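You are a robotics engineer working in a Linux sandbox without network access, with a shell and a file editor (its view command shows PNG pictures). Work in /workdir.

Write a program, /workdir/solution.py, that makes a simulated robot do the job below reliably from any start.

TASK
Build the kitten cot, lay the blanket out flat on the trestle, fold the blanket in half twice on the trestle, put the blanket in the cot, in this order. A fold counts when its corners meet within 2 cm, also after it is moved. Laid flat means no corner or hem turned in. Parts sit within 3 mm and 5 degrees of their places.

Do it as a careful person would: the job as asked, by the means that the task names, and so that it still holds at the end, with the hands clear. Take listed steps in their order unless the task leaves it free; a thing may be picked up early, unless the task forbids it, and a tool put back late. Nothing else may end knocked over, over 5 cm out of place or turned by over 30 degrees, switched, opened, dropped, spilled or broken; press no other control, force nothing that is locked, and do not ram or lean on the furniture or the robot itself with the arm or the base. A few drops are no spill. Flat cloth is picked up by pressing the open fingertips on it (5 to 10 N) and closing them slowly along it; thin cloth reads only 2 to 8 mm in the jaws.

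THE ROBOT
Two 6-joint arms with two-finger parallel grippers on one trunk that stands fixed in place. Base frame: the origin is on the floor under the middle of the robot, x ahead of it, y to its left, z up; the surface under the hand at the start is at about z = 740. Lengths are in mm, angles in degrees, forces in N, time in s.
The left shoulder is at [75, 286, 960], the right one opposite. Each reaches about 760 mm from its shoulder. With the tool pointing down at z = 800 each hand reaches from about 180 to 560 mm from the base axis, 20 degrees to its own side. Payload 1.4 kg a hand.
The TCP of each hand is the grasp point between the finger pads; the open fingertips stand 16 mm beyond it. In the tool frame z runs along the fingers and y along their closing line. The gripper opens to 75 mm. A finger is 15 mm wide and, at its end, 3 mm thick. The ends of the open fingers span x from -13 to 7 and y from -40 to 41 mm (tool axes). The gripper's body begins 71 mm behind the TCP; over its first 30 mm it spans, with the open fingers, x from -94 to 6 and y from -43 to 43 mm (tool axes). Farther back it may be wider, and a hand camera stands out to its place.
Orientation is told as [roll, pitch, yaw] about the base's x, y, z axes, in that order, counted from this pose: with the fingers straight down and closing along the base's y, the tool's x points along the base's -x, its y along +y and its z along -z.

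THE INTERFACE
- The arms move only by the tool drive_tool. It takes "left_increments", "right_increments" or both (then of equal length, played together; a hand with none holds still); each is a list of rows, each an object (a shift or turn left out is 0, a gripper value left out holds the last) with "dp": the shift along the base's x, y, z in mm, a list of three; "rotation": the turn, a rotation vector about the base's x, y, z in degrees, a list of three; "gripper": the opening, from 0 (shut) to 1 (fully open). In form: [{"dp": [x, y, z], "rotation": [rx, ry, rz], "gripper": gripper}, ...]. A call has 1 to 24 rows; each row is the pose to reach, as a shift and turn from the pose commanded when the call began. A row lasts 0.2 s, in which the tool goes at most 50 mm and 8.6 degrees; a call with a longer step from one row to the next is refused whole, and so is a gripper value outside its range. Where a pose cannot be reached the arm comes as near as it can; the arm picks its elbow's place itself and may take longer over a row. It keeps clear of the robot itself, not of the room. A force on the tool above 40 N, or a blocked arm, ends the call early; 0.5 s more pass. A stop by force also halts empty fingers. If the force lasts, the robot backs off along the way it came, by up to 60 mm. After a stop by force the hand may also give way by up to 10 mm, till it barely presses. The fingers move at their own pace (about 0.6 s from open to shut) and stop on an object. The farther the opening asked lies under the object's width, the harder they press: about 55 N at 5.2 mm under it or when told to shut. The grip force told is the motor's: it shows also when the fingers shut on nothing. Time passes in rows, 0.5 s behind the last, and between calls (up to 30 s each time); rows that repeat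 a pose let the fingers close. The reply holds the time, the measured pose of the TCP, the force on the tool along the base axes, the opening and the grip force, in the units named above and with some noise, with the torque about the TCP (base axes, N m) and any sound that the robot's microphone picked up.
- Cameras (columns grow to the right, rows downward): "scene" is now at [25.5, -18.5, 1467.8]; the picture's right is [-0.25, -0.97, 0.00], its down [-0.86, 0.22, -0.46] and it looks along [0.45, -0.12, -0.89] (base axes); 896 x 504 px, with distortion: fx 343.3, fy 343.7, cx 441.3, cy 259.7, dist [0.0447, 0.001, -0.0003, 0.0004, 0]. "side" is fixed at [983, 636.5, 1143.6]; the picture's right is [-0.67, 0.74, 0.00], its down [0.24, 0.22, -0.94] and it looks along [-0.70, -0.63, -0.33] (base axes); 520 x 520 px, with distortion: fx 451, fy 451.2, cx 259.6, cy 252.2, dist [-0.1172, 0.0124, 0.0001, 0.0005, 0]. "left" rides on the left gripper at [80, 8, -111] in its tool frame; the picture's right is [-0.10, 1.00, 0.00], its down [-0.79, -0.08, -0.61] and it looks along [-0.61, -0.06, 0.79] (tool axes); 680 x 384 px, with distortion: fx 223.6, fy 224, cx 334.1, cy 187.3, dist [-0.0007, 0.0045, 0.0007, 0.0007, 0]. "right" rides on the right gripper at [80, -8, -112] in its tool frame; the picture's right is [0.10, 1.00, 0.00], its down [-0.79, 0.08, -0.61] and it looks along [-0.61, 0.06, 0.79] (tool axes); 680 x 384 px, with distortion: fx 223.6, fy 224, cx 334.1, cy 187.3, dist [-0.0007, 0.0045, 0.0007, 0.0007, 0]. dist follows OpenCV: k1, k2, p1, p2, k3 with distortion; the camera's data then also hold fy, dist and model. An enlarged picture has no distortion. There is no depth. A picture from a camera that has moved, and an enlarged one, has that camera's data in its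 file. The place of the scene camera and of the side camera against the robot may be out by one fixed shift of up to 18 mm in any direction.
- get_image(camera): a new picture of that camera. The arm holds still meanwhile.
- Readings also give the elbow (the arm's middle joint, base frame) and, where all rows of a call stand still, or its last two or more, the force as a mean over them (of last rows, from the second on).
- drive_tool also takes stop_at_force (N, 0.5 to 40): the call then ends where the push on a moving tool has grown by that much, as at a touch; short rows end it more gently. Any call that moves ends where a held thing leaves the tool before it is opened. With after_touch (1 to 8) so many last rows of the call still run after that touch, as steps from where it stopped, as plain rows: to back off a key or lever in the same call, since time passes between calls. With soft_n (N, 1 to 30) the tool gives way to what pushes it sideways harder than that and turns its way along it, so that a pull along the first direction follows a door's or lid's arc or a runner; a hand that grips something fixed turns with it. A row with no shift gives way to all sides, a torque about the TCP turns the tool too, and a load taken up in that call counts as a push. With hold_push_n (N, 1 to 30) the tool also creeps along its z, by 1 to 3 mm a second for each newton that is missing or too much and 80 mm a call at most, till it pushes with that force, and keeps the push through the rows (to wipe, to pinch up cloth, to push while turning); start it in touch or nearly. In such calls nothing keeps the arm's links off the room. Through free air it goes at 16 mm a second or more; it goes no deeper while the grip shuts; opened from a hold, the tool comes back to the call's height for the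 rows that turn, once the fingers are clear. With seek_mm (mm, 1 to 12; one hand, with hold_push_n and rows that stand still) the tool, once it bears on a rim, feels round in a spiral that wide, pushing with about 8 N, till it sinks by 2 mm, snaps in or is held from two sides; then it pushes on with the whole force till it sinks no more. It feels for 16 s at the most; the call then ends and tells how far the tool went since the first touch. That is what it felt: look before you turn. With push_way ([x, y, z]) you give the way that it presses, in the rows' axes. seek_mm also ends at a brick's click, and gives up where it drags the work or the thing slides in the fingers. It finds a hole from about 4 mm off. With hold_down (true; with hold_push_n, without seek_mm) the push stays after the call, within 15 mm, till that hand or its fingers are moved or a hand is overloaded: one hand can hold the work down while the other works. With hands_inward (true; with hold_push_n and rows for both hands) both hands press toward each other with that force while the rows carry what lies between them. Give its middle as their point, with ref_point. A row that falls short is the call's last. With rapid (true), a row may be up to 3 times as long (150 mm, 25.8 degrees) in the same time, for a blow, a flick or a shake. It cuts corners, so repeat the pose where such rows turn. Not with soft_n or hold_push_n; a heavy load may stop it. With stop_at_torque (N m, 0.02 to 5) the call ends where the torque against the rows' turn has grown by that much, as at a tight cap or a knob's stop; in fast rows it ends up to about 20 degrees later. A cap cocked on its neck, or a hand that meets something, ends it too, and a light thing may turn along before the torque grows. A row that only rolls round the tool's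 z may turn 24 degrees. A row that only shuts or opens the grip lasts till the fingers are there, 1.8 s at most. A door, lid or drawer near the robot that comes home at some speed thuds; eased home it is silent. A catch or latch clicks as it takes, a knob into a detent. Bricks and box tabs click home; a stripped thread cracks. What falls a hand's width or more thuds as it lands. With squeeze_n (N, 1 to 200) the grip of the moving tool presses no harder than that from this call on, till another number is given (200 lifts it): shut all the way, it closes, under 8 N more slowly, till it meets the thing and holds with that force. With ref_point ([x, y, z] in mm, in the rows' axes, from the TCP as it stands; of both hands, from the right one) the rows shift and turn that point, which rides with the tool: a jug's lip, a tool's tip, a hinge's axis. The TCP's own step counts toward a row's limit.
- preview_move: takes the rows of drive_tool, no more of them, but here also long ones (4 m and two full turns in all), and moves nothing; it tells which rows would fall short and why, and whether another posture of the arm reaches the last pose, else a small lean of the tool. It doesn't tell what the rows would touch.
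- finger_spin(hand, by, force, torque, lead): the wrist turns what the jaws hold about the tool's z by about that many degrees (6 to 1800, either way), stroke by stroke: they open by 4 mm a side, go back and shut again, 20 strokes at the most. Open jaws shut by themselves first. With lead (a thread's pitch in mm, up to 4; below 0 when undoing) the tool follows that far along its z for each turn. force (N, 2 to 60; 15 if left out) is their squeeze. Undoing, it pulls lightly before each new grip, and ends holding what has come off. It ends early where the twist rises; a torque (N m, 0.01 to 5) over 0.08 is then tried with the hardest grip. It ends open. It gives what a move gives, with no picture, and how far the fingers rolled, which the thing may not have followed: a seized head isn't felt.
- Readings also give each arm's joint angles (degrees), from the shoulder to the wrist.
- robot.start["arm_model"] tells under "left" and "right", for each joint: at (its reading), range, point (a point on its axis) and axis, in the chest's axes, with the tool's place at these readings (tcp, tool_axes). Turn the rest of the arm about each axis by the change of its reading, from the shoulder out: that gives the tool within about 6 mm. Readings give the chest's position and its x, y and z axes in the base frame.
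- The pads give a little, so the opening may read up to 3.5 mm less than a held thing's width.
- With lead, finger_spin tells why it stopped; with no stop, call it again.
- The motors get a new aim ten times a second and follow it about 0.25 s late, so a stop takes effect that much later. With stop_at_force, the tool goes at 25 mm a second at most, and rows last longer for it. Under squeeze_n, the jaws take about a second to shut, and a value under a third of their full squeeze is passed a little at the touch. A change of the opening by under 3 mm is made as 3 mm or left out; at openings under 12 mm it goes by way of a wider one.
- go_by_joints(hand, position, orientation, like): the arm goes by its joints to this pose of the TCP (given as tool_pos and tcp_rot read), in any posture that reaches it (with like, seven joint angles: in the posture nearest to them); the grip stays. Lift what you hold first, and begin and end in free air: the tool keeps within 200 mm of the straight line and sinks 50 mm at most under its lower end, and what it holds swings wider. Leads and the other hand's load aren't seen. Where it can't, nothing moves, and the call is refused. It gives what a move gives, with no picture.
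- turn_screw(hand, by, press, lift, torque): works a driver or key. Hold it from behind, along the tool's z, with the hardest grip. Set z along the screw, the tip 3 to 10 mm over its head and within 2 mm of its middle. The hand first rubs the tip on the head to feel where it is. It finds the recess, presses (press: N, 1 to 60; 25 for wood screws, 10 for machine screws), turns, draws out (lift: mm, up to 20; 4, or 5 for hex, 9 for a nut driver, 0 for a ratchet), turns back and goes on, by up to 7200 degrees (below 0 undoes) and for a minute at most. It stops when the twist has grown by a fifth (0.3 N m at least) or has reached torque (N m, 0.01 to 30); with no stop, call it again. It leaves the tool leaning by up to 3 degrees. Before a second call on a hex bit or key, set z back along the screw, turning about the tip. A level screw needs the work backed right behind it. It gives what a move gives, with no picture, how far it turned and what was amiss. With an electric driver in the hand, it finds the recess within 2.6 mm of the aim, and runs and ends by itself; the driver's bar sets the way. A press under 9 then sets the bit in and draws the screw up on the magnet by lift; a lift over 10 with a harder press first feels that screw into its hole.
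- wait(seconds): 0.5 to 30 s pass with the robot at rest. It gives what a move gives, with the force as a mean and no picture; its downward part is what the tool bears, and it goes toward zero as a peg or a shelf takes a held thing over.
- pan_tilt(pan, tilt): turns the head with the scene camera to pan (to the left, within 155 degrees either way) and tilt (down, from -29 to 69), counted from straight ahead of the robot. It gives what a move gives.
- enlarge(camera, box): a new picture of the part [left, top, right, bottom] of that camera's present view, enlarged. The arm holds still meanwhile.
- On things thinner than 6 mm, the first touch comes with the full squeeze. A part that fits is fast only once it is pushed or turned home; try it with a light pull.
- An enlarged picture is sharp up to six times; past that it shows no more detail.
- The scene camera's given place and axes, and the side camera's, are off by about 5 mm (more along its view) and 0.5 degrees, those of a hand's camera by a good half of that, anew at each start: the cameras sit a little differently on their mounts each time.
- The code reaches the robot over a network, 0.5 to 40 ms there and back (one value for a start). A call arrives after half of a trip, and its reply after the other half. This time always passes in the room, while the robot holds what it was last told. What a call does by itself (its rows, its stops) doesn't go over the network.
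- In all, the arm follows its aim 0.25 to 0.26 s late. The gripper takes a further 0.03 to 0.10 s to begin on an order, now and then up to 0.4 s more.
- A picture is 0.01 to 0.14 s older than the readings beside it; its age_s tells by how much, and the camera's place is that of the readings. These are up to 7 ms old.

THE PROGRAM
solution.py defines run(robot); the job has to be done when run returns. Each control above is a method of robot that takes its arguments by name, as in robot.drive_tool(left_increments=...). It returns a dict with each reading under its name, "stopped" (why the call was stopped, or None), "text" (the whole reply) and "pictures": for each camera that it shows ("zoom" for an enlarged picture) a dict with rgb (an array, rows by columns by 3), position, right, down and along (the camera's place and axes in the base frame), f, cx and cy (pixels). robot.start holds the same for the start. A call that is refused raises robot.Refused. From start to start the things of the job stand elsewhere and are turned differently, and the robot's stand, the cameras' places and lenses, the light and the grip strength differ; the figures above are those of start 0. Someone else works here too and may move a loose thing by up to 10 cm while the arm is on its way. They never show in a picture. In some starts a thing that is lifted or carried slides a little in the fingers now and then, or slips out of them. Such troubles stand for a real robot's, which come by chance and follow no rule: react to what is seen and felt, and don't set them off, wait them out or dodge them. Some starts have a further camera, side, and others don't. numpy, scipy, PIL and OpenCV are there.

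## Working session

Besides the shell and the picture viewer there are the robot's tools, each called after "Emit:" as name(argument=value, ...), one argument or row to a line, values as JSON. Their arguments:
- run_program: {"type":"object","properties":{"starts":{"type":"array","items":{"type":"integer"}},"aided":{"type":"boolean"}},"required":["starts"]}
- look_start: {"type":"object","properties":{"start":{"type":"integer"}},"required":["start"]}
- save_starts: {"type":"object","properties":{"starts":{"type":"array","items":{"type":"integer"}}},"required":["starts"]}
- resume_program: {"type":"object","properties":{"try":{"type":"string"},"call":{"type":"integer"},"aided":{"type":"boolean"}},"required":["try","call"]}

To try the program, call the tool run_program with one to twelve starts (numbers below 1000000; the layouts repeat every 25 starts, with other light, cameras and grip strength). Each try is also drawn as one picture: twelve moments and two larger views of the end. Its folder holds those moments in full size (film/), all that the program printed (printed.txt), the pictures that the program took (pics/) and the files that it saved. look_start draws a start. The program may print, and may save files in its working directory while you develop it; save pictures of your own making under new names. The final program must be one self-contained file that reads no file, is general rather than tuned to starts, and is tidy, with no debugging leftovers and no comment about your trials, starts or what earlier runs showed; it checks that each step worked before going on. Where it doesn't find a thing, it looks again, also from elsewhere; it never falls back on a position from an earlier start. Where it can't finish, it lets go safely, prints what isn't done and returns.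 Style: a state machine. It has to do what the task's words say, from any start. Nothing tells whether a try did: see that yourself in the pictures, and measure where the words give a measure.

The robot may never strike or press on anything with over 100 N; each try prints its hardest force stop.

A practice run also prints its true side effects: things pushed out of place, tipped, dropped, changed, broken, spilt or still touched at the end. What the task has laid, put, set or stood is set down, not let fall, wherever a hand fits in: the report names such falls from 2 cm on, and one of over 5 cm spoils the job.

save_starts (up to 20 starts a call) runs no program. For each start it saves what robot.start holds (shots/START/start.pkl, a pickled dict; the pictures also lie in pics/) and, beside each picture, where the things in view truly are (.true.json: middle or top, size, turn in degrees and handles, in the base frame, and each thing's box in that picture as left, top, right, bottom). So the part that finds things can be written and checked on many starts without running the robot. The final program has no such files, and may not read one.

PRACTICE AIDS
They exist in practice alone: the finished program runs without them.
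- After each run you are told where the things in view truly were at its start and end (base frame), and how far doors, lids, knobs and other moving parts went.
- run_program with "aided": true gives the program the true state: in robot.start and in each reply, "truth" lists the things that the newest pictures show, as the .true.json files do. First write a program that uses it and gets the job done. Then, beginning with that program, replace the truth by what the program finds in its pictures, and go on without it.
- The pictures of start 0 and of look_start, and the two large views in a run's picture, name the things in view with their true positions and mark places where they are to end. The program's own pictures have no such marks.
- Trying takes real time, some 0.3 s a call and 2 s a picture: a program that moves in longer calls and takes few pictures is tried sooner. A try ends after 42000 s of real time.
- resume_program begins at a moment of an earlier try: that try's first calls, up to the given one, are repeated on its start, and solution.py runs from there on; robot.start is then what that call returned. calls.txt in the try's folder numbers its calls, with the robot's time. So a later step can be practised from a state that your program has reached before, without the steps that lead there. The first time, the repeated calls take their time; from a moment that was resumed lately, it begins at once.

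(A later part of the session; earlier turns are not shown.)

```bash
cd /workdir; cat src/i_fold.py src/j_job.py
```

```text
# ---------------------------------------------------------------- folding

Q = dict(lead=11, off=22, nod4=16, wall=85, side=38, low=26, edge=1, aside=28, out=5, held=50, last=15, sway=1, open=-15, wide=70, press=5, drag=20)


def rectangle(outline, way):
    """Where the four sides of an outline meet, counter-clockwise from the near right as seen along a heading."""
    points, lines = outline.points[:, :2], []
    box = cv2.boxPoints(cv2.minAreaRect(points.astype(np.float32))).astype(float)
    box = np.array([box[np.argmax(unit(box - box.mean(0)) @ toward(way + angle)[:2])] for angle in (-135, -45, 45, 135)])
    for start, end in zip(box, np.roll(box, -1, 0)):
        along = unit(end - start)
        run, inset = (points - start) @ along, (points - start) @ (-along[1], along[0])
        side = points[(inset < inset[np.abs(run - norm(end - start) / 2) < 30].min() + 25) & (run > 30) & (run < norm(end - start) - 30)]
        x, y, *point = cv2.fitLine(side.astype(np.float32), cv2.DIST_HUBER, 0, 0.01, 0.01).ravel()
        lines.append((-y, x, np.dot((-y, x), point)))
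    return np.array([at_height(np.linalg.solve([a[:2], b[:2]], [a[2], b[2]]), TABLE_Z) for a, b in zip(np.roll(lines, 1, 0), lines)])


class Fold:
    """The way of the hands that bring one edge of the lying blanket over onto the opposite one.

    corners run counter-clockwise from the right end of the edge that is lifted, as seen along the fold;
    sides tells for each hand whether it takes the left end (1) or the right one (-1).
    """

    def __init__(self, corners, sides, layers, drag):
        self.sides, self.layers, self.low = sides, layers, 6 + 10 * layers
        start, end = corners[[0, 3]].mean(0), corners[[1, 2]].mean(0)
        self.way, self.length = heading(end - start), norm(end - start)
        self.ends = {hand: corners[(3 + side) // 2] - drag * toward(self.way) for hand, side in sides.items()}
        self.nips = {hand: corner_nip(corners[(3 + 3 * side) // 2], self.way - 45 * side, layers).facing(self.way)
                     for hand, side in sides.items()}
        lying, free, half = self.length / 2 + 40, self.length - 25, norm(corners[3] - corners[0]) / 2 - 14
        line = self.length - drag - lying
        high = np.interp(lying, *trailing(free, np.linspace(0, free - 1, 50)))
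        course = [(12 + line / 4, 0.4 * high), (0.6 * line, 0.75 * high), (line, high), (line, free - lying + 35)]
        self.lift = {hand: [Station(start + turn(EZ, self.way) @ (run, side * half, up), self.way, give=30) for run, up in course]
                     for hand, side in sides.items()}
        for row in self.lift.values():
            row[-1].shown = np.array(list(self.ends.values()))

    def descent(self):
        return {hand: [Station(self.ends[hand] + Q["off"] * toward(self.way - 135 * side) - share * self.length / 2 * toward(self.way)
                               + (self.low + 0.375 * share * self.length) * EZ, self.way + 40 * side * (1 - share),
                               -15 * (share < 0.3), (0.3, 0.3, 0.3), opening=20, margin=4, give=0)
                       for share in (0.8, 0.45, 0.15, 0)] for hand, side in self.sides.items()}

    def course(self):
        return {hand: self.lift[hand][2:] + row[1::2] for hand, row in self.descent().items()}


class Folder:
    """Folds the flat blanket twice and lays it in the cot."""

    def __init__(self, cloth):
        self.cloth, self.rig, self.scene = cloth, cloth.rig, cloth.scene

    def fold(self, folds, leads):
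        """Makes the easiest of some folds; leads tells how far each corner is to land from the one that is seen."""
        cloth, rig = self.cloth, self.rig
        fold = min(folds, key=lambda fold: cloth.effort(fold.nips, fold.course())) if folds[1:] else folds[0]
        trace("fold", fold.sides, fold.ends)
        cloth.take(fold.nips, fold.course())
        cloth.carry(fold.lift, pace=0.4)
        tips = [t for t in cloth.look().tips() if t.score > 0.02]
        moves = {}
        for hand, side in fold.sides.items():
            seen = [at_height(t.point - fold.ends[hand], 0) for t in tips if abs(wrap(t.inward - fold.way + 135 * side)) < 25]
            if seen and min(map(norm, seen)) < 70:
                moves[hand] = min(seen, key=norm)
        trace("moves", moves)
        if not moves:
            raise Trouble("the corners that are to be met are not in sight")
        for hand, side in fold.sides.items():
            fold.ends[hand] += moves[hand if hand in moves else OTHER[hand]] + turn(EZ, fold.way) @ leads[side]
        paths = cloth.plan(fold.descent(), cloth.flips)[0]
        rig.move({hand: path[:-1] for hand, path in paths.items()}, pace=0.4)
        rig.move({hand: path[-1] for hand, path in paths.items()}, pace=0.3, bias=rig.sag(HANDS, 0.7))
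        rig.settle(HANDS, 5, 1)
        trace("laid", [(tip(rig.pose(h)).astype(int), (tip(rig.pose(h)) - tip(rig.goal[h])).astype(int), rig.goal[h][:3, 2]) for h in HANDS], hands=HANDS)
        cloth.let_go({hand: fold.way + 45 * side for hand, side in fold.sides.items()})

    def corners(self):
        return rectangle(self.cloth.look(), self.cloth.way())

    def fold_once(self, corners):
        self.fold([Fold(corners, {"left": 1, "right": -1}, 1, SHORT / 2 - 45)], dict.fromkeys((1, -1), (0, -Q["lead"], 0)))

    def fold_twice(self, corners):
        drag = np.clip(-170 - corners[1, 1], 30, LONG / 2 - 25)
        self.fold([Fold(np.roll(corners, 1, 0), {"left": side, "right": -side}, 2, drag) for side in (1, -1)],
                  {1: (-Q["lead"] - 3, 0, 0), -1: (0, 0, 0)})

    def tuck_in(self, corners, hand="right"):
        """Carries the folded blanket by its four corners, and lays it along the cot's diagonal."""
        cloth, rig, cot = self.cloth, self.rig, self.scene.cot
        stack, way = corners[1], heading(corners[3] - corners[1])
        along, across = unit(corners[[0, 2]] - stack)
        nip = Nip(stack + Q["aside"] * along + (36 - Q["out"]) * across, heading(across), 37, 37, (3, 1.5, 4), nod=Q["nod4"])
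        slant, closing = np.degrees(np.arctan2(SHORT, LONG)), heading(cot[:3, 1])
        end = apply(cot, (136 - Q["side"] - Q["aside"], -167 + Q["wall"], COT_FLOOR))
        hanging = DIAGONAL / 2 - 35
        lift = [Station(nip.point + run * toward(way) + up * EZ, way - slant * (up < 200), sway=-Q["sway"] * slant * min(up / 200, 1))
                for run, up in ((30, 150), (170, hanging + 40), (170, hanging + 130))]
        course = [(40, hanging + 105), (0, hanging + 25)] + [trailing(hanging, share * hanging) for share in (0.04, 0.2, 0.4, 0.6, 0.75)]
        lay = [Station(end + (hanging + Q["drag"] - run) * toward(closing + slant) + up * EZ, closing + slant * np.clip(up / 100 - 0.3, 0, 1),
                       Q["last"] * (up < 150), (0.5, 0.3, 0.3), opening=20, margin=4, sway=-Q["sway"] * slant * np.clip(up / 100 - 0.3, 0, 1))
               for run, up in course + [(hanging + Q["drag"], Q["low"])]]
        cloth.take({hand: nip}, {hand: lift[1:] + lay[1::3]})
        cloth.carry({hand: lift + lay[:2]}, pace=0.4)
        rig.stay([hand], bias=rig.sag([hand], 0.7), rows=4)
        trace("lift", img=film(cloth))
        for k in range(2, 8, 3):
            cloth.carry({hand: lay[k:k + 3]}, pace=0.4)
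            trace("lift", img=film(cloth))
        self.unpinch(hand, end, closing)

    def unpinch(self, hand, point, closing):
        """Presses the held layers down at a point and lets their ends unroll while the inner finger keeps them there."""
        cloth, rig = self.cloth, self.rig
        path = cloth.plan({hand: [Station(point + up * EZ, closing, nod, (1, 1, 2), pinching(nod), opening, 1, opening / 2, 0)
                                  for up, nod, opening in ((8, Q["last"], 10), (8, Q["open"], Q["wide"]), (70, Q["open"], Q["wide"]), (130, 0, 60))]},
                          cloth.flips)[0][hand]
        free = rig.sag([hand])
        rig.move({hand: path[0]}, bias=free, more=True)
        rig.stay([hand], bias={hand: rig.lean(hand, -Q["press"] * EZ)}, rows=2)
        trace("laid", tip(rig.pose(hand)), tip(rig.goal[hand]), hands=["right"])
        cloth.flips = {}
        rig.move({hand: path[1]}, {hand: (10, Q["wide"])}, rows=8)
        trace("laid", tip(rig.pose(hand)), tip(rig.goal[hand]), hands=["right"])
        rig.move({hand: path[2:]}, bias=free, pace=0.4)


def make_room(scene, builder, cloth, home):
    aside = shift(-100 * scene.table[:3, 1]) @ home
    cloth.choose_spot(aside)
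    spot = Boxes([(cloth.spot, np.r_[HEM - 500 * EZ, HEM + 500 * EZ])])

    def crowded(cot):
        return max(min(45, spot.distance(apply(aside, COT_RIM)).min()) - spot.distance(apply(cot, COT_RIM)).min(), 0)

    for allowed in (8, 12, 20):
        if crowded(scene.cot) > allowed:
            builder.drag_cot(lambda cot: crowded(cot) / 5 + norm(apply(cot, FEET) - apply(home, FEET)).max() / 60, 4000)
    cloth.choose_spot(scene.cot)
```

```bash
cd /workdir; cat dev/lib.py; cat dev/off2.py; cat dev/l1.sh; cat solution.py; cat dev/e1.py
```

```text
import glob,json,os,sys,pickle,time
for _f in sorted(glob.glob('/workdir/src/*.py')):
    exec(compile(open(_f).read(),_f,'exec'))
from PIL import Image
np.set_printoptions(precision=1,suppress=True,linewidth=170)
def load(path):
    d=json.load(open(path[:-4]+'.json')); d['rgb']=np.array(Image.open(path).convert('RGB'))
    p=Picture(d); p.path=path; return p
def save(path,img): Image.fromarray(np.asarray(img).astype(np.uint8)).save(path)
def mosaic(imgs,cols,path='/tmp/m.png',w=None):
    imgs=[np.dstack([i]*3) if i.ndim==2 else i for i in imgs]
    if w: imgs=[cv2.resize(i,(w,int(i.shape[0]*w/i.shape[1])),interpolation=cv2.INTER_AREA) for i in imgs]
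    h=max(i.shape[0] for i in imgs);w=max(i.shape[1] for i in imgs);rows=-(-len(imgs)//cols)
    m=np.zeros((h*rows,w*cols,3),np.uint8)
    for k,i in enumerate(imgs): m[h*(k//cols):h*(k//cols)+i.shape[0],w*(k%cols):w*(k%cols)+i.shape[1]]=i
    save(path,m)
def label(img,t,at=(4,14)):
    cv2.putText(img,str(t),at,0,0.5,(0,0,0),3);cv2.putText(img,str(t),at,0,0.5,(255,255,0),1);return img
def truth(s):
    d={}
    for s2 in (s%25,s%25+25):
        for f in glob.glob(f'/workdir/shots/{s2}/pics/*.true.json'):
            for o in json.load(open(f))['things']: d[o['name']]=o
    return d
import re
def start_no(): return int(re.search(r'start(\d+)',os.getcwd()).group(1))
def log(*a):
    with open('log.txt','a') as f: print(*a,file=f)
class Spy:
    """dev wrapper: logs every call and keeps truth"""
    def __init__(s,robot):
        s._r=robot; s.start=robot.start; s.Refused=robot.Refused; s.T={o['name']:o for o in robot.start.get('truth',[])}; s.n=0; s.t0=time.time()
        s.f=open('calls.pkl','wb'); SPY[0]=s; s.t=0; pickle.dump(robot.start,open('start.pkl','wb')); open('src.txt','w').write(''.join(open(f).read() for f in sorted(glob.glob('/workdir/src/*.py'))))
    def __getattr__(s,name):
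        def call(**k):
            r=getattr(s._r,name)(**k); s.n+=1; s.t=r.get('t',s.t)
            s.T.update({o['name']:o for o in r.get('truth',[])})
            pickle.dump((s.n,name,k,{a:b for a,b in r.items() if a!='pictures'},time.time()-s.t0),s.f); s.f.flush()
            extra=[l for l in r['text'].split('\n') if not re.match(r'(t:|left_|right_|chest|head pan|taken|\S+ joints allow|[\d.]+ times)',l)]
            if extra or r['stopped']: log('   #',s.n,name,r.get('t'),extra)
            return r
        return call
def box(c,size,yaw=0):
    return np.array([np.array(c)+turn(EZ,yaw)@(np.array(s)*size/2) for s in itertools.product((-1,1),repeat=3)])
def calls(d):
    out=[];f=open(d+'/calls.pkl','rb')
    try:
        while True: out.append(pickle.load(f))
    except Exception: return out
def pic(d):
    p=Picture.__new__(Picture); p.__dict__=dict(d); p.rgb=p.rgb.astype(np.float32); return p
def draw(p,parts,pose,img=None,col=(255,255,0),covers=()):
    img=u8(p) if img is None else img
    for u in outline(p,parts,pose,covers)[1]: cv2.circle(img,tuple((u*16).astype(int)),12,col,-1,cv2.LINE_AA,4)
    return img

def u8(p): return np.clip(p.rgb,0,255).astype(np.uint8)
SPY=[None]; _k=[0]
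def fmt(x):
    if isinstance(x,(float,np.floating)): return f'{x:.2f}'
    return str(x)
def trace(*a,show=None,img=None,outline=None,hands=(),board=None,pose=None,keep=None,quiet=False,grips=None):
    s=SPY[0]
    if quiet: return
    if s is None: print(*map(fmt,a)); return
    tag=''
    if keep is not None and KEEP[0]:
        pk=lambda p: {**p.__dict__,'rgb':u8(p)}
        pickle.dump(([pk(p) for p in keep[0]],*keep[1:],dict(s.T)),open(f'k{s.n:03d}.pkl','wb'))
    if board and s.T:
        if pose is None: s.get_image(camera='scene')
        if board in s.T:
            o=s.T[board]; c=s.T['kitten cot'] if 'kitten cot' in s.T else s.T['cot']; C=frame(turn(EZ,c['yaw']),at_height(c.get('centre',c.get('top')),740)); mid=(0,0,o['size'][2]/2)
            t=apply(inverse(C),o['centre'])
            if pose is None: a+=('TRUE',t-apply(SEATS[board],mid),wrap(o['yaw']-c['yaw']),o['tilt'])
            else: a+=('ERR',apply(pose,mid)-t,wrap(heading(pose[:3,0])-o['yaw']+c['yaw']))
    if outline is not None:
        img=show_outline(outline,s.T); pickle.dump((s.n,outline.points,s.T.get('blanket')),open(f'o{s.n:03d}.pkl','wb'))
    if grips:
        rig,nips=grips; ims=[cv2.resize(np.asarray(s.enlarge(camera=h,box=[250,130,430,270])['pictures']['zoom']['rgb']).astype(np.uint8),(360,280)) for h in nips]; img=np.concatenate(ims,1)
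        if 'blanket' in s.T:
            C=np.array(s.T['blanket']['own_corners'])
            for h,n in nips.items():
                d=C-tip(rig.pose(h)); d=d[np.argsort(norm(d))]; d=d[norm(d)<max(norm(d[0])+1,70)]; a+=('CORNER',(d@turn(EZ,n.closing+180*(n.back<0))).astype(int).tolist())
    if hands and VERBOSE[0]:
        ims=[np.asarray(s.get_image(camera=h)['pictures'][h]['rgb']).astype(np.uint8) for h in hands if h in s.start['pictures']]
        ims=[cv2.resize(i[120:384,190:490],(575,506),interpolation=cv2.INTER_CUBIC) if i.shape[0]==384 else cv2.resize(i,(506,506)) if i.shape[0]==520 else cv2.resize(i[:,150:750],(600,506)) for i in ims]
        img=np.concatenate(ims,1)
    if (outline is not None or hands) and 'blanket' in s.T: a=a+('TRUE',np.array(s.T['blanket']['own_corners']).astype(int).tolist(),s.T['blanket'].get('lies_open'))
    if show is not None or img is not None:
        _k[0]+=1; tag=f'd{_k[0]:03d}_{a[0]}.jpg'.replace(' ','_'); Image.fromarray(draw(*show) if img is None else img).save(tag,quality=88)
    log(f'[{s.n} t={s.t} r={time.time()-s.t0:.0f}]',*map(fmt,a),tag)
def show_outline(o,T=None,marks=()):
    p=o.picture; im=u8(p)
    for u in p.pixels(o.points[::2]): cv2.circle(im,tuple((u*16).astype(int)),10,(255,255,0),-1,cv2.LINE_AA,4)
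    for t in o.tips():
        u=p.pixels(t.point); cv2.circle(im,tuple(u.astype(int)),5,(0,255,255),1); label(im,f'{t.score:.2f}',tuple(p.pixels(t.point-22*toward(t.inward)).astype(int)-(14,-4)))
    if T is not None and 'blanket' in T:
        for i,c in enumerate(T['blanket']['own_corners']):
            u=p.pixels(c).astype(int); cv2.drawMarker(im,tuple(u),(255,255,255),cv2.MARKER_CROSS,12,1); cv2.putText(im,str(i),tuple(u+(5,-5)),0,0.7,(255,255,255),2)
    for m in marks: cv2.drawMarker(im,tuple(p.pixels(m).astype(int)),(0,0,255),cv2.MARKER_TILTED_CROSS,10,2)
    return im

VERBOSE=[True]; KEEP=[False]
import traceback
def guard(f):
    def run(robot):
        try: f(Spy(robot))
        except Exception as e:
            tb=traceback.extract_tb(e.__traceback__); log('EXC',repr(e)[:300],[(t.name,t.lineno) for t in tb[1:]])
    return run
class Ideal:
    """offline robot: goes exactly where told"""
    class Refused(Exception): pass
    def __init__(s,pan=-4):
        s.P={h:rest_pose(h,2) for h in HANDS}; s.G={h:75. for h in HANDS}; s.t=0; s.rows=[]
        a=turn(EZ,pan)@turn(EY,55)
        s.start=s.r(); s.start['pictures']={'scene':dict(rgb=np.zeros((504,896,3)),position=[27,-3,1468],right=-a[:,1],down=-a[:,2],along=a[:,0],f=343,cx=448,cy=252)}
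        for h in HANDS:
            R=s.P[h][:3,:3]; sd=SIDE[h]; s.start['pictures'][h]=dict(rgb=np.zeros((384,680,3)),position=apply(s.P[h],(80,8*sd,-111)),right=R@[-.1*sd,1,0],down=R@[-.79,-.08*sd,-.61],along=R@[-.61,-.06*sd,.79],f=224,cx=340,cy=192)
    def r(s):
        d={'stopped':None,'t':s.t,'text':''}
        for h in HANDS:
            d[h+'_tool_pos']=s.P[h][:3,3].copy(); d[h+'_tcp_rot']=Rotation.from_matrix(s.P[h][:3,:3]@DOWN).as_euler('xyz',True); d[h+'_finger_gap']=max(s.G[h],8); d[h+'_contact_force']=[0,0,0]
        return d
    def drive_tool(s,**k):
        for h in HANDS:
            if h+'_increments' in k:
                rows=k[h+'_increments']; P=s.P[h]; n=len(rows)
                for row in rows:
                    s.P[h]=frame(turn(row.get('rotation',[0,0,0]))@P[:3,:3],P[:3,3]+row['dp']); s.G[h]=row.get('gripper',s.G[h]/75)*75; s.rows.append((h,s.P[h]))
        s.t+=0.2*n+0.5
        return s.r()
def offline(s):
    L=pickle.load(open('/workdir/dev/layouts.pkl','rb'))[s]
    g=Rig(Ideal(heading(L['table'][:3,0])-4)); sc=Scene(g)
    sc.table,sc.table_size,sc.cot,sc.rack,sc.leaflet=L['table'],np.array([740.,1380]),L['cot'],L['rack'],L['leaflet']
    sc.boards={n:sc.rack@RACK_SLOT[n] for n in BOARDS}; sc.expect_blanket(truth(s)['blanket']['corners'])
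    return g,sc
def sub(f,a,b):
    f='/workdir/src/'+[x for x in os.listdir('/workdir/src') if x.startswith(f)][0]; s=open(f).read(); assert s.count(a)==1,(f,s.count(a),a); open(f,'w').write(s.replace(a,b))
def prepared(robot):
    """dev: survey, cached per start number"""
    g=Rig(robot); sc=Scene(g); f=f'/workdir/dev/cache/{start_no()}.pkl'
    if os.path.exists(f):
        d=pickle.load(open(f,'rb')); sc.__dict__.update(d['scene']); g.gains,g.correction=d['gains'],d['correction']
        for h in HANDS: g.calibration[h]=Calibration(h,d['cal'][h]); g.goal[h]=g.pose(h)
        g.reading=robot.pan_tilt(pan=d['pan'],tilt=55); sc.rest(which=2); g.look()
    else:
        sc.survey(); pan=[c[2]['pan'] for c in calls('.') if c[1]=='pan_tilt'][-1]
        pickle.dump(dict(scene={k:v for k,v in sc.__dict__.items() if k!='rig'},gains=g.gains,correction=g.correction,cal={h:g.calibration[h].values for h in HANDS},pan=pan),open(f,'wb'))
    return g,sc
def cut(f,a,b,new):
    f='/workdir/src/'+[x for x in os.listdir('/workdir/src') if x.startswith(f)][0]; s=open(f).read(); i=s.index(a); j=s.index(b,i) if b else len(s); open(f,'w').write(s[:i]+new+s[j:])

class Replay:
    """feeds a recorded try back to the program"""
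    class Refused(Exception): pass
    def __init__(s,d,start):
        s.C=calls(d); s.files=sorted(f for f in glob.glob(d+'/pics/*.png') if not os.path.basename(f).startswith('000')); s.n=0; s.T={}
        s.files.sort(key=lambda f:int(os.path.basename(f).split('_')[0]))
        f=d+'/start.pkl'
        s.start=pickle.load(open(f if os.path.exists(f) else f'/workdir/shots/{start}/start.pkl','rb'))
    def __getattr__(s,name):
        def call(**k):
            if s.n>=len(s.C): raise EOFError
            c=s.C[s.n]; s.n+=1; assert c[1]==name,(s.n,c[1],name)
            r=dict(c[3]); s.T.update({o['name']:o for o in r.get('truth',[])})
            if name in ('enlarge','get_image'):
                f=s.files.pop(0); d=json.load(open(f[:-4]+'.json')); d['rgb']=np.array(Image.open(f).convert('RGB'))
                r['pictures']={'zoom' if name=='enlarge' else k['camera']:d}
            return r
        return call
def checkpoint(g,*objs):
    r=g.robot; g.robot=None; rd=g.reading; g.reading={a:b for a,b in rd.items() if a!='pictures'}
    pickle.dump((g,)+objs,open(f'cp{r.n}.pkl','wb')); g.robot=r; log('checkpoint',r.n)
def restore(robot,path):
    o=pickle.load(open(path,'rb')); o[0].robot=robot; robot.start['pictures']={'scene':0,'left':0,'right':0,**pickle.load(open(os.path.dirname(path)+'/start.pkl','rb'))['pictures']}; return o

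def why(e): log('TROUBLE',str(e)[:150],[(t.name,t.lineno) for t in traceback.extract_tb(e.__traceback__)[1:]])

VARY={}; _rng=np.random.default_rng(os.getpid())
def vary():
    for k,v in VARY.items(): P[k]=v[_rng.integers(len(v))]
def film(c,hand='right'):
    t=tip(c.rig.pose(hand)); m=(t+at_height(SPY[0].T['blanket']['centre'] if t[2]>1100 and t[1]>-250 else c.scene.cot[:3,3],770))/2
    p=c.rig.close_up(m+block((-190,190),(-190,190),[0]),0); return cv2.resize(u8(p),(p.size[0]*270//p.size[1],270),interpolation=cv2.INTER_AREA)
import sys; sys.path.insert(0,'/workdir/dev')
from off_cloth import *
from exp import *
import exp
lib.trace=lambda *a,**k:None
for s in map(int,sys.argv[1:]):
    g,sc,c=ready(s)
    R=np.array([c.at(x,y) for x,y in ((-150,-258),(50,-258),(50,258),(-150,258))]); way=c.way(-90)
    for hx in (290,330):
        place=shift(hx,-40,740)
        nips={'left':corner_nip(R[2],way-45,2).facing(way),'right':corner_nip(R[3],way+45,2).facing(way)}
        lift=strip_lift(R,place); lay=lay_course(place,170,517); land=back_course(place,170,517,2,dict.fromkeys(HANDS,0),dict.fromkeys(HANDS,0))
        t=time.time(); cost,paths,flips=plan_paths(g,approaches(nips,{h:lift[h]+lay[h]+land[h] for h in HANDS}),sc.boxes('table','blanket'))
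        print(s,hx,cost,flips,time.time()-t)
        if paths:
            for k in range(len(paths['left'])): print('   ',k,*[(tip(paths[h][k]).round(),paths[h][k][:3,2],paths[h][k][:3,1]) for h in HANDS],round(arm_gap('left',*[solve_arm(h,paths[h][k])[0] for h in HANDS])))
#!/bin/sh
# usage: l1.sh run start [width]
grep -v "] hand \|calibration \|postures\|] cot \[\|] leaflet \[\|] rack \[" /workdir/runs/$1_start$2/log.txt | sed 's/np.float64//g; s/array//g; s/ d0*\([0-9]*\)_[a-z_0-9]*.jpg/ d\1/; s/, /,/g; s/  */ /g; s/\[ /[/g; s/ \]/]/g; s/^\[\([0-9]*\) t=\([0-9]*\)[0-9.]* r=[0-9]*\]/\1 \2s/' | cut -c1-${3:-200}
import sys; sys.path.insert(0,'/workdir/dev')
from exp import *
@guard
def run(robot):
    exec(pop(),{**globals(),'robot':robot}); log('END',time.ctime())
g,sc,b,c,home=resumed(robot,'025',18)
corners=rectangle(c.look(),c.way()); drag=np.clip(-170-corners[1,1],30,LONG/2-25)
ims=efold(c,np.roll(corners,1,0),{'left':1,'right':-1},2,drag,aside=(32,35),depth=58,nod=4,off=35)
offsets(c,'done'); sheet(ims,4); state(c,'2')
```

```bash
cd /workdir; cat src/d_rig.py src/f_reach.py
```

```text
# ---------------------------------------------------------------- the robot

class Trouble(Exception):
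    """A step did not work out."""


class Stopped(Trouble):
    """The robot ended a move early."""


class Calibration:
    """How an arm's readings differ from where it is: a shift, and a zero and a gain for each joint."""

    SPREAD = np.r_[12, 12, 6, 0.5, 0.5, 0.5, 3, 3, 3, np.full(6, 0.008)]
    MIDDLE = np.array([0, 30, 90, 40, 0, 0])

    def __init__(self, hand, values=np.zeros(15)):
        self.hand, self.values = hand, values

    def _error(self, joints):
        return self.values[3:9] + self.values[9:] * (joints - self.MIDDLE)

    def joints(self, told):
        joints = solve_arm(self.hand, shift(self.values[:3]) @ told)[0]
        return joints + self._error(joints)

    def told(self, joints):
        return shift(-self.values[:3]) @ tool_pose(self.hand, joints - self._error(joints))


class Rig:
    """Moves the arms to absolute poses and takes pictures, both corrected by what it has measured."""

    ROW_MM, ROW_DEGREES, ROWS = 46.0, 7.8, 24
    STIFFNESS = np.array([80.0, 80.0, 80.0, 10.0, 10.0, 10.0]) * 1000

    def __init__(self, robot):
        self.robot = robot
        self.reading = robot.start
        self.calibration = {hand: Calibration(hand) for hand in HANDS}
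        self.bias = unbiased(HANDS)
        self.command = {hand: self.told(hand) for hand in HANDS}
        self.sent, self.goal, self.queue = dict(self.command), dict(self.command), []
        self.opening = {hand: self.gap(hand) for hand in HANDS}
        self.load = {hand: () for hand in HANDS}
        self.gains, self.correction = np.ones(3), np.eye(4)
        self.view = Picture(robot.start["pictures"]["scene"])
        self.hand_views = {hand: Picture(robot.start["pictures"][hand], correction=inverse(self.told(hand)))
                           for hand in HANDS}

    def told(self, hand):
        rotation = Rotation.from_euler("xyz", self.reading[hand + "_tcp_rot"], True).as_matrix()
        return frame(rotation @ DOWN, self.reading[hand + "_tool_pos"])

    def solve(self, hand, poses):
        joints, slack = solve_arm(hand, poses)
        return joints, np.minimum(slack, solve_arm(hand, self.calibration[hand].told(joints))[1])

    def joints(self, hand):
        return self.calibration[hand].joints(self.told(hand))

    def pose(self, hand):
        return tool_pose(hand, self.joints(hand))

    def gap(self, hand):
        return self.reading[hand + "_finger_gap"]

    def posture(self, hand):
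        return solve_arm(hand, self.goal[hand])[0]

    def balls(self, hand):
        return arm_balls(hand, self.posture(hand), self.opening[hand], self.load[hand])

    def lean(self, hand, force):
        """The bias with which the soft joints push with a force at the fingertips."""
        tips = tip(tool_pose(hand, self.posture(hand) + np.r_[np.zeros((1, 6)), 0.1 * np.eye(6)]))
        return self.bias[hand] + np.degrees((tips[1:] - tips[0]) / np.radians(0.1) @ force / self.STIFFNESS)

    def play(self, paths, grips=None, pace=1.0, bias=None, rows=1, more=False, **options):
        """Plays joint paths of equal length together, easing in and out.

        grips gives a hand's opening, or its openings spread over the move; bias the joint angles
        by which the command is to lie past the path's end. With more, the move goes out with the next one.
        """
        bias = {hand: (bias or {}).get(hand, self.bias[hand]) for hand in paths}
        motor, effort = {}, 1e-6
        for hand, path in paths.items():
            aims = solve_arm(hand, self.calibration[hand].told(path))[0]
            first = solve_arm(hand, self.command[hand])[0] - aims[0]
            motor[hand] = np.clip(aims + np.linspace(first, bias[hand], len(path)), *MOTOR_RANGE[hand].T)
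            poses = tool_pose(hand, motor[hand])
            turns = Rotation.from_matrix(poses[1:, :3, :3] @ poses[:-1, :3, :3].swapaxes(1, 2)).magnitude()
            effort = np.maximum.reduce([effort + 0 * turns, np.degrees(turns) / self.ROW_DEGREES,
                                        norm(np.diff(poses[:, :3, 3], axis=0)) / self.ROW_MM / pace,
                                        np.abs(np.diff(motor[hand], axis=0)).max(1) / 12.0])
        spent = np.r_[0, np.cumsum(effort)]
        rows = max(rows, int(np.ceil(spent[-1] + min(2.0, 1.5 * np.sqrt(spent[-1])))))
        speeds = np.minimum(np.minimum(np.arange(1, rows + 1), np.arange(rows, 0, -1)), 3)
        while spent[-1] * speeds.max() / speeds.sum() > 1:
            speeds = np.insert(speeds, len(speeds) // 2, speeds.max())
        marks = spent[-1] * np.cumsum(speeds) / speeds.sum()
        rows = [{} for _ in marks]
        for hand, path in paths.items():
            track = tool_pose(hand, np.stack([np.interp(marks, spent, q) for q in motor[hand].T], 1))
            grip = np.ravel((grips or {}).get(hand, self.opening[hand]))
            openings = np.interp(np.linspace(0, 1, len(marks) + 1)[1:], np.linspace(0, 1, len(grip)), grip)
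            for row, pose, opening in zip(rows, track, openings):
                row[hand] = pose, opening
            self.command[hand], self.opening[hand] = rows[-1][hand]
            self.goal[hand], self.bias[hand] = tool_pose(hand, path[-1]), bias[hand]
        self.queue += rows
        while self.queue and not more:
            self._send(options)

    def _send(self, options):
        rows, self.queue = self.queue[:self.ROWS], self.queue[self.ROWS:]
        hands = [hand for hand in HANDS if any(hand in row for row in rows)]
        increments = {}
        for hand in hands:
            start, step = self.sent[hand], {"dp": [0, 0, 0]}
            for row in rows:
                if hand in row:
                    pose, opening = row[hand]
                    step = {"dp": (pose[:3, 3] - start[:3, 3]).round(3).tolist(),
                            "rotation": turn_vector(pose[:3, :3] @ start[:3, :3].T).round(3).tolist(),
                            "gripper": float(np.clip(opening / 75.0, 0, 1))}
                    self.sent[hand] = pose
                increments.setdefault(hand + "_increments", []).append(step)
        self.reading = self.robot.drive_tool(**increments, **options)
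        stop = self.reading["stopped"]
        short = "out of reach" in self.reading["text"] and re.search(r"\b%d\b" % len(rows), self.reading["text"].split("can:")[1].split("(")[0])
        if stop or short:
            self.queue = []
            for hand in HANDS:
                self.stand(hand)
            raise Stopped(stop or "a pose was out of reach")

    def stand(self, hand):
        """Commands a hand to where it is, so that its command is known again after a stop."""
        pose, reading = self.told(hand), self.reading
        with contextlib.suppress(self.robot.Refused):
            self.reading = self.robot.go_by_joints(hand=hand, position=reading[hand + "_tool_pos"],
                                                   orientation=reading[hand + "_tcp_rot"], like=reading[hand + "_joint angles"])
        trace("stand", hand, self.reading is not reading, apart(pose, self.told(hand)))
        self.sent[hand] = self.command[hand] = pose
        self.goal[hand], self.bias[hand] = tool_pose(hand, self.calibration[hand].joints(pose)), np.zeros(6)
        self.opening[hand] = self.gap(hand) * (self.reading[hand + "_grasp_force"] < 10)

    def move(self, goals, grips=None, **options):
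        """Moves hands in straight lines, each to a pose or through equally many poses."""
        self.play({hand: solve_arm(hand, dense([self.goal[hand], *np.reshape(goal, (-1, 4, 4))]))[0]
                   for hand, goal in goals.items()}, grips, **options)

    def stay(self, hands, grips=None, **options):
        self.move({hand: self.goal[hand] for hand in hands}, grips, **options)

    def sag(self, hands, share=1.0):
        """The bias that takes out what leaves the hands off their goals."""
        return {hand: np.clip(self.bias[hand] + share * (self.posture(hand) - self.joints(hand)),
                              -MOST_BIAS, MOST_BIAS) for hand in hands}

    def settle(self, hands, tolerance=2.0, rounds=3):
        probes = np.array([(0, 0, 16), (60, 0, 0), (0, 60, 0)])
        for _ in range(rounds):
            off = [hand for hand in hands
                   if norm(apply(self.goal[hand], probes) - apply(self.pose(hand), probes)).max() > tolerance]
            if off:
                self.stay(off, bias=self.sag(off))

    def detours(self, hand, start, end):
        """Pairs of postures to pass on the way: the straight way first, then ever wider ones."""
        rng, thirds, ends = np.random.default_rng(0), np.linspace(start, end, 4)[1:3], tool_pose(hand, np.array([start, end]))
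        yield thirds
        for attempt in range(1, 300):
            lift = np.array([0, -1, -0.3, 0, 0, 0]) * min(attempt, 4) * 6
            stray = (rng.normal(size=6) + 0.5 * rng.normal(size=(2, 6))) * min(max(attempt - 4, 0) ** 0.7 * 2, 40)
            stops = np.clip(thirds + lift + stray, *(MOTOR_RANGE[hand] + (6, -6)).T)
            yield stops
            aside = shift(rng.normal((0, 0, 40), min(30 + 2 * attempt, 110), (2, 3)))
            joints, slack = self.solve(hand, aside @ ends @ shift(-50 * EZ))
            yield np.where(slack[:, None] > 5, joints, stops)

    def route(self, hand, end, boxes, opening, margin):
        """A clear joint path to a posture; None if there is none."""
        start, other = self.posture(hand), self.balls(OTHER[hand])

        def room(path):
            balls = arm_balls(hand, path, opening, self.load[hand])
            return np.minimum(clearance(balls, boxes), between(balls, other) - 14)

        shares = np.linspace(0, 1, 49)
        ends = np.minimum(room(np.array([start, end])) - 2, margin)
        needed = np.interp(shares, [0, 0.25, 0.75, 1], [ends[0], margin, margin, ends[1]])
        if between(arm_balls(hand, end, opening), other) < -15:
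            return None
        for stops in self.detours(hand, start, end):
            path = np.stack([np.interp(shares, np.linspace(0, 1, 4), q) for q in np.r_[[start], stops, [end]].T], 1)
            wrists = arm_points(hand, path)[0][:, 3] - ARM_BASE[hand]
            ahead = wrists[:, 0] * np.cos(np.radians(path[:, 0])) + wrists[:, 1] * np.sin(np.radians(path[:, 0]))
            if ahead.min() > min(80, ahead[0] - 1, ahead[-1] - 1) and (room(path) >= needed).all():
                return path
        return None if margin < 15 else self.route(hand, end, boxes, opening, margin / 2)

    def travel(self, goals, boxes, grips=None, **options):
        """Takes hands through free air to poses, together where their ways are clear of each other."""
        openings = {**self.opening, **(grips or {})}
        paths = {hand: self.route(hand, solve_arm(hand, pose)[0], boxes, openings[hand], 26) for hand, pose in goals.items()}
        paths = {hand: path for hand, path in paths.items() if path is not None}
        if not paths:
            raise Trouble("no clear way for the arm")
        if len(paths) == 2:
            gaps = between(*(arm_balls(hand, paths[hand], 75, self.load[hand]) for hand in HANDS))
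            if gaps.min() < min(35, gaps[0] - 2, gaps[-1] - 2):
                paths.popitem()
        self.play(paths, grips, bias=unbiased(hand for hand in paths if not len(self.load[hand])), **options)
        if len(paths) < len(goals):
            self.travel({hand: pose for hand, pose in goals.items() if hand not in paths}, boxes, grips, **options)

    def look(self):
        self.view = Picture(self.robot.get_image(camera="scene")["pictures"]["scene"], self.gains, self.correction)
        return self.view

    def close_up(self, points, margin=4, camera="scene"):
        view, gains, correction = self.view, self.gains, self.correction
        if camera in HANDS:
            view, gains, correction = self.hand_views[camera], 1.0, self.pose(camera) @ inverse(self.told(camera))
            points = apply(inverse(self.pose(camera)), points)
        pixels = view.pixels(points)
        low = np.clip(pixels.min(0) - margin, 0, view.size - 20)
        high = np.clip(pixels.max(0) + margin, low + 20, view.size)
        reply = self.robot.enlarge(camera=camera, box=[int(v) for v in np.r_[low, high]])
        return Picture(reply["pictures"]["zoom"], gains, correction)


def unbiased(hands):
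    return {hand: np.zeros(6) for hand in hands}


def dense(poses, steps=8):
    """Tool poses between the given ones, with the fingertips going in straight lines."""
    ends = np.asarray(poses) @ shift(TIP)
    between_them = [blend(a, b, (i + 1) / steps) for a, b in zip(ends, ends[1:]) for i in range(steps)]
    return np.array([ends[0]] + between_them) @ shift(-TIP)


# ---------------------------------------------------------------- choosing the hand's attitude along a path

def attitudes(twists, sways, nods):
    """Turns of the tool about the vertical, about its closing line and across that line."""
    angles = block(twists, sways, nods)
    return angles, Rotation.from_euler("ZXY", angles[:, [0, 2, 1]], True).as_matrix() @ DOWN


def pinching(nod):
    return attitudes(np.arange(-50, 51, 10), np.arange(-55, 56, 5), (nod - 4, nod, nod + 4))


FREE = attitudes(np.arange(-90, 91, 15), *[(-110, -95, -80, -65, -50, -36, -24, -12, 0, 12, 24, 36, 50, 65, 80, 95, 110)] * 2)


class Station:
    """A point on a fingertip path.

    closing is the heading of the jaws' closing line and nod how far the fingers should point that way;
    care weighs leaving that attitude: by twisting, by swaying about the closing line and by nodding.
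    Where the point can't be reached, it may give by so many mm toward the middle of the arm's range.
    shown are points that the arm should not hide from the head camera.
    """

    def __init__(self, point, closing, nod=0.0, care=(0.2, 0.2, 0.2), choices=FREE, opening=0.0, margin=12.0,
                 back=0.0, give=240, shown=None, sway=0.0):
        self.point, self.closing, self.nod, self.care = np.asarray(point, float), closing, nod, care
        self.choices, self.opening, self.margin, self.back, self.give = choices, opening, margin, back, give
        self.shown, self.sway = shown, sway

    def options(self, rig, hand, boxes, flip):
        """The postures that may serve, and their costs; flip turns the hand by half a turn."""
        angles, turns = self.choices
        turns = turn(EZ, self.closing - 90) @ turns
        easier = unit(at_height(ARM_BASE[hand] + 300 * EX, min(self.point[2], 1100)) - self.point)
        for give in range(0, self.give + 1, 15):
            poses = frame(turns @ turn(EZ, 180 * flip), self.point + give * easier - turns @ (TIP + self.back * EY))
            joints, slack = rig.solve(hand, poses)
            costs = (((angles - (0, self.sway, self.nod)) * self.care / 20) ** 2).sum(1) + (np.maximum(14 - slack, 0) / 8) ** 2
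            order = np.argsort(costs)
            order = order[slack[order] > 4][:600]
            joints, poses, costs = joints[order], poses[order], costs[order] + give / 3
            balls = arm_balls(hand, joints, self.opening)
            room = np.minimum.reduce([clearance(balls, boxes), clearance(arm_balls(hand, joints, fingers=False), TABLE_TOP),
                                      3 * (apply(poses, [(-96, 0, -45)])[:, 0, 2] - TABLE_Z - 10)]) - self.margin
            if (room > 0).any():
                break
        if self.shown is not None:
            costs += np.clip(25 - sight(rig.view.eye, self.shown, balls), 0, 50).sum(1) / 12
        return joints[room > 0], (costs + (np.maximum(20 - room, 0) / 14) ** 2)[room > 0]


def arm_gap(hand, joints, others):
    return between(arm_balls(hand, joints, 50), arm_balls(OTHER[hand], others, 50))


def jostling(gaps):
    return (np.maximum(60 - gaps, 0) / 20) ** 2 + (np.maximum(38 - gaps, 0) / 3) ** 2


def best_path(hand, options, start, others):
    """The best postures among the options of a row of stations, and their cost; others are the other arm's postures."""
    layers, totals, before = [], np.zeros(1), None if start is None else start[None]
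    for index, (joints, costs) in enumerate(options):
        if not len(joints):
            return np.inf, None
        if others is not None:
            costs = costs + jostling(arm_gap(hand, joints, others[index]))
        joints, costs = joints[np.argsort(costs)[:250]], np.sort(costs)[:250]
        steps = np.zeros((1, len(joints))) if before is None else (((joints - before[:, None]) / 50) ** 2).sum(-1)
        layers.append((joints, np.argmin(totals[:, None] + steps, 0)))
        totals, before = (totals[:, None] + steps).min(0) + costs, joints
    path, best = [], np.argmin(totals)
    for joints, back in reversed(layers):
        path.insert(0, joints[best])
        best = back[best]
    return totals.min(), np.array(path)


def plan_paths(rig, stations, boxes, flips=None, crowded=False):
    """Paths for one hand or for two that keep clear of each other: (cost, {hand: poses}, {hand: flip}).

    With flips given, the hands already hold something and go on from where they are.
    With crowded, a hand that has no stations can't make way.
    """
    options = {hand: {flip: [station.options(rig, hand, boxes, flip) for station in row]
                      for flip in ([flips[hand]] if flips else (0, 1))} for hand, row in stations.items()}
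    still = {OTHER[hand]: np.tile(rig.posture(OTHER[hand]), (len(row), 1)) for hand, row in stations.items() if crowded}

    def plan(hand, others):
        return min((best_path(hand, row, rig.posture(hand) if flips else None, others) + (flip,)
                    for flip, row in options[hand].items()), key=lambda found: found[0])

    def in_turn(hands):
        costs, postures, chosen = {}, dict(still), {}
        for hand in hands:
            costs[hand], postures[hand], chosen[hand] = plan(hand, postures.get(OTHER[hand]))
            if postures[hand] is None:
                return np.inf, {}, {}, np.inf
        paths, gap = {hand: tool_pose(hand, joints) for hand, joints in postures.items()}, np.inf
        if len(paths) == 2:
            gap = arm_gap("left", *(solve_arm(hand, dense(paths[hand], 4))[0] for hand in HANDS)).min()
        cost = sum(costs.values()) + jostling(gap) if gap > 20 else np.inf
        return cost, {hand: paths[hand] for hand in stations}, chosen, gap

    best = in_turn(stations)
    if len(stations) == 2 and best[3] < 70:
        best = min(in_turn(HANDS * 2), in_turn(HANDS[::-1] * 2), key=lambda found: found[0])
    return best[:3]
```

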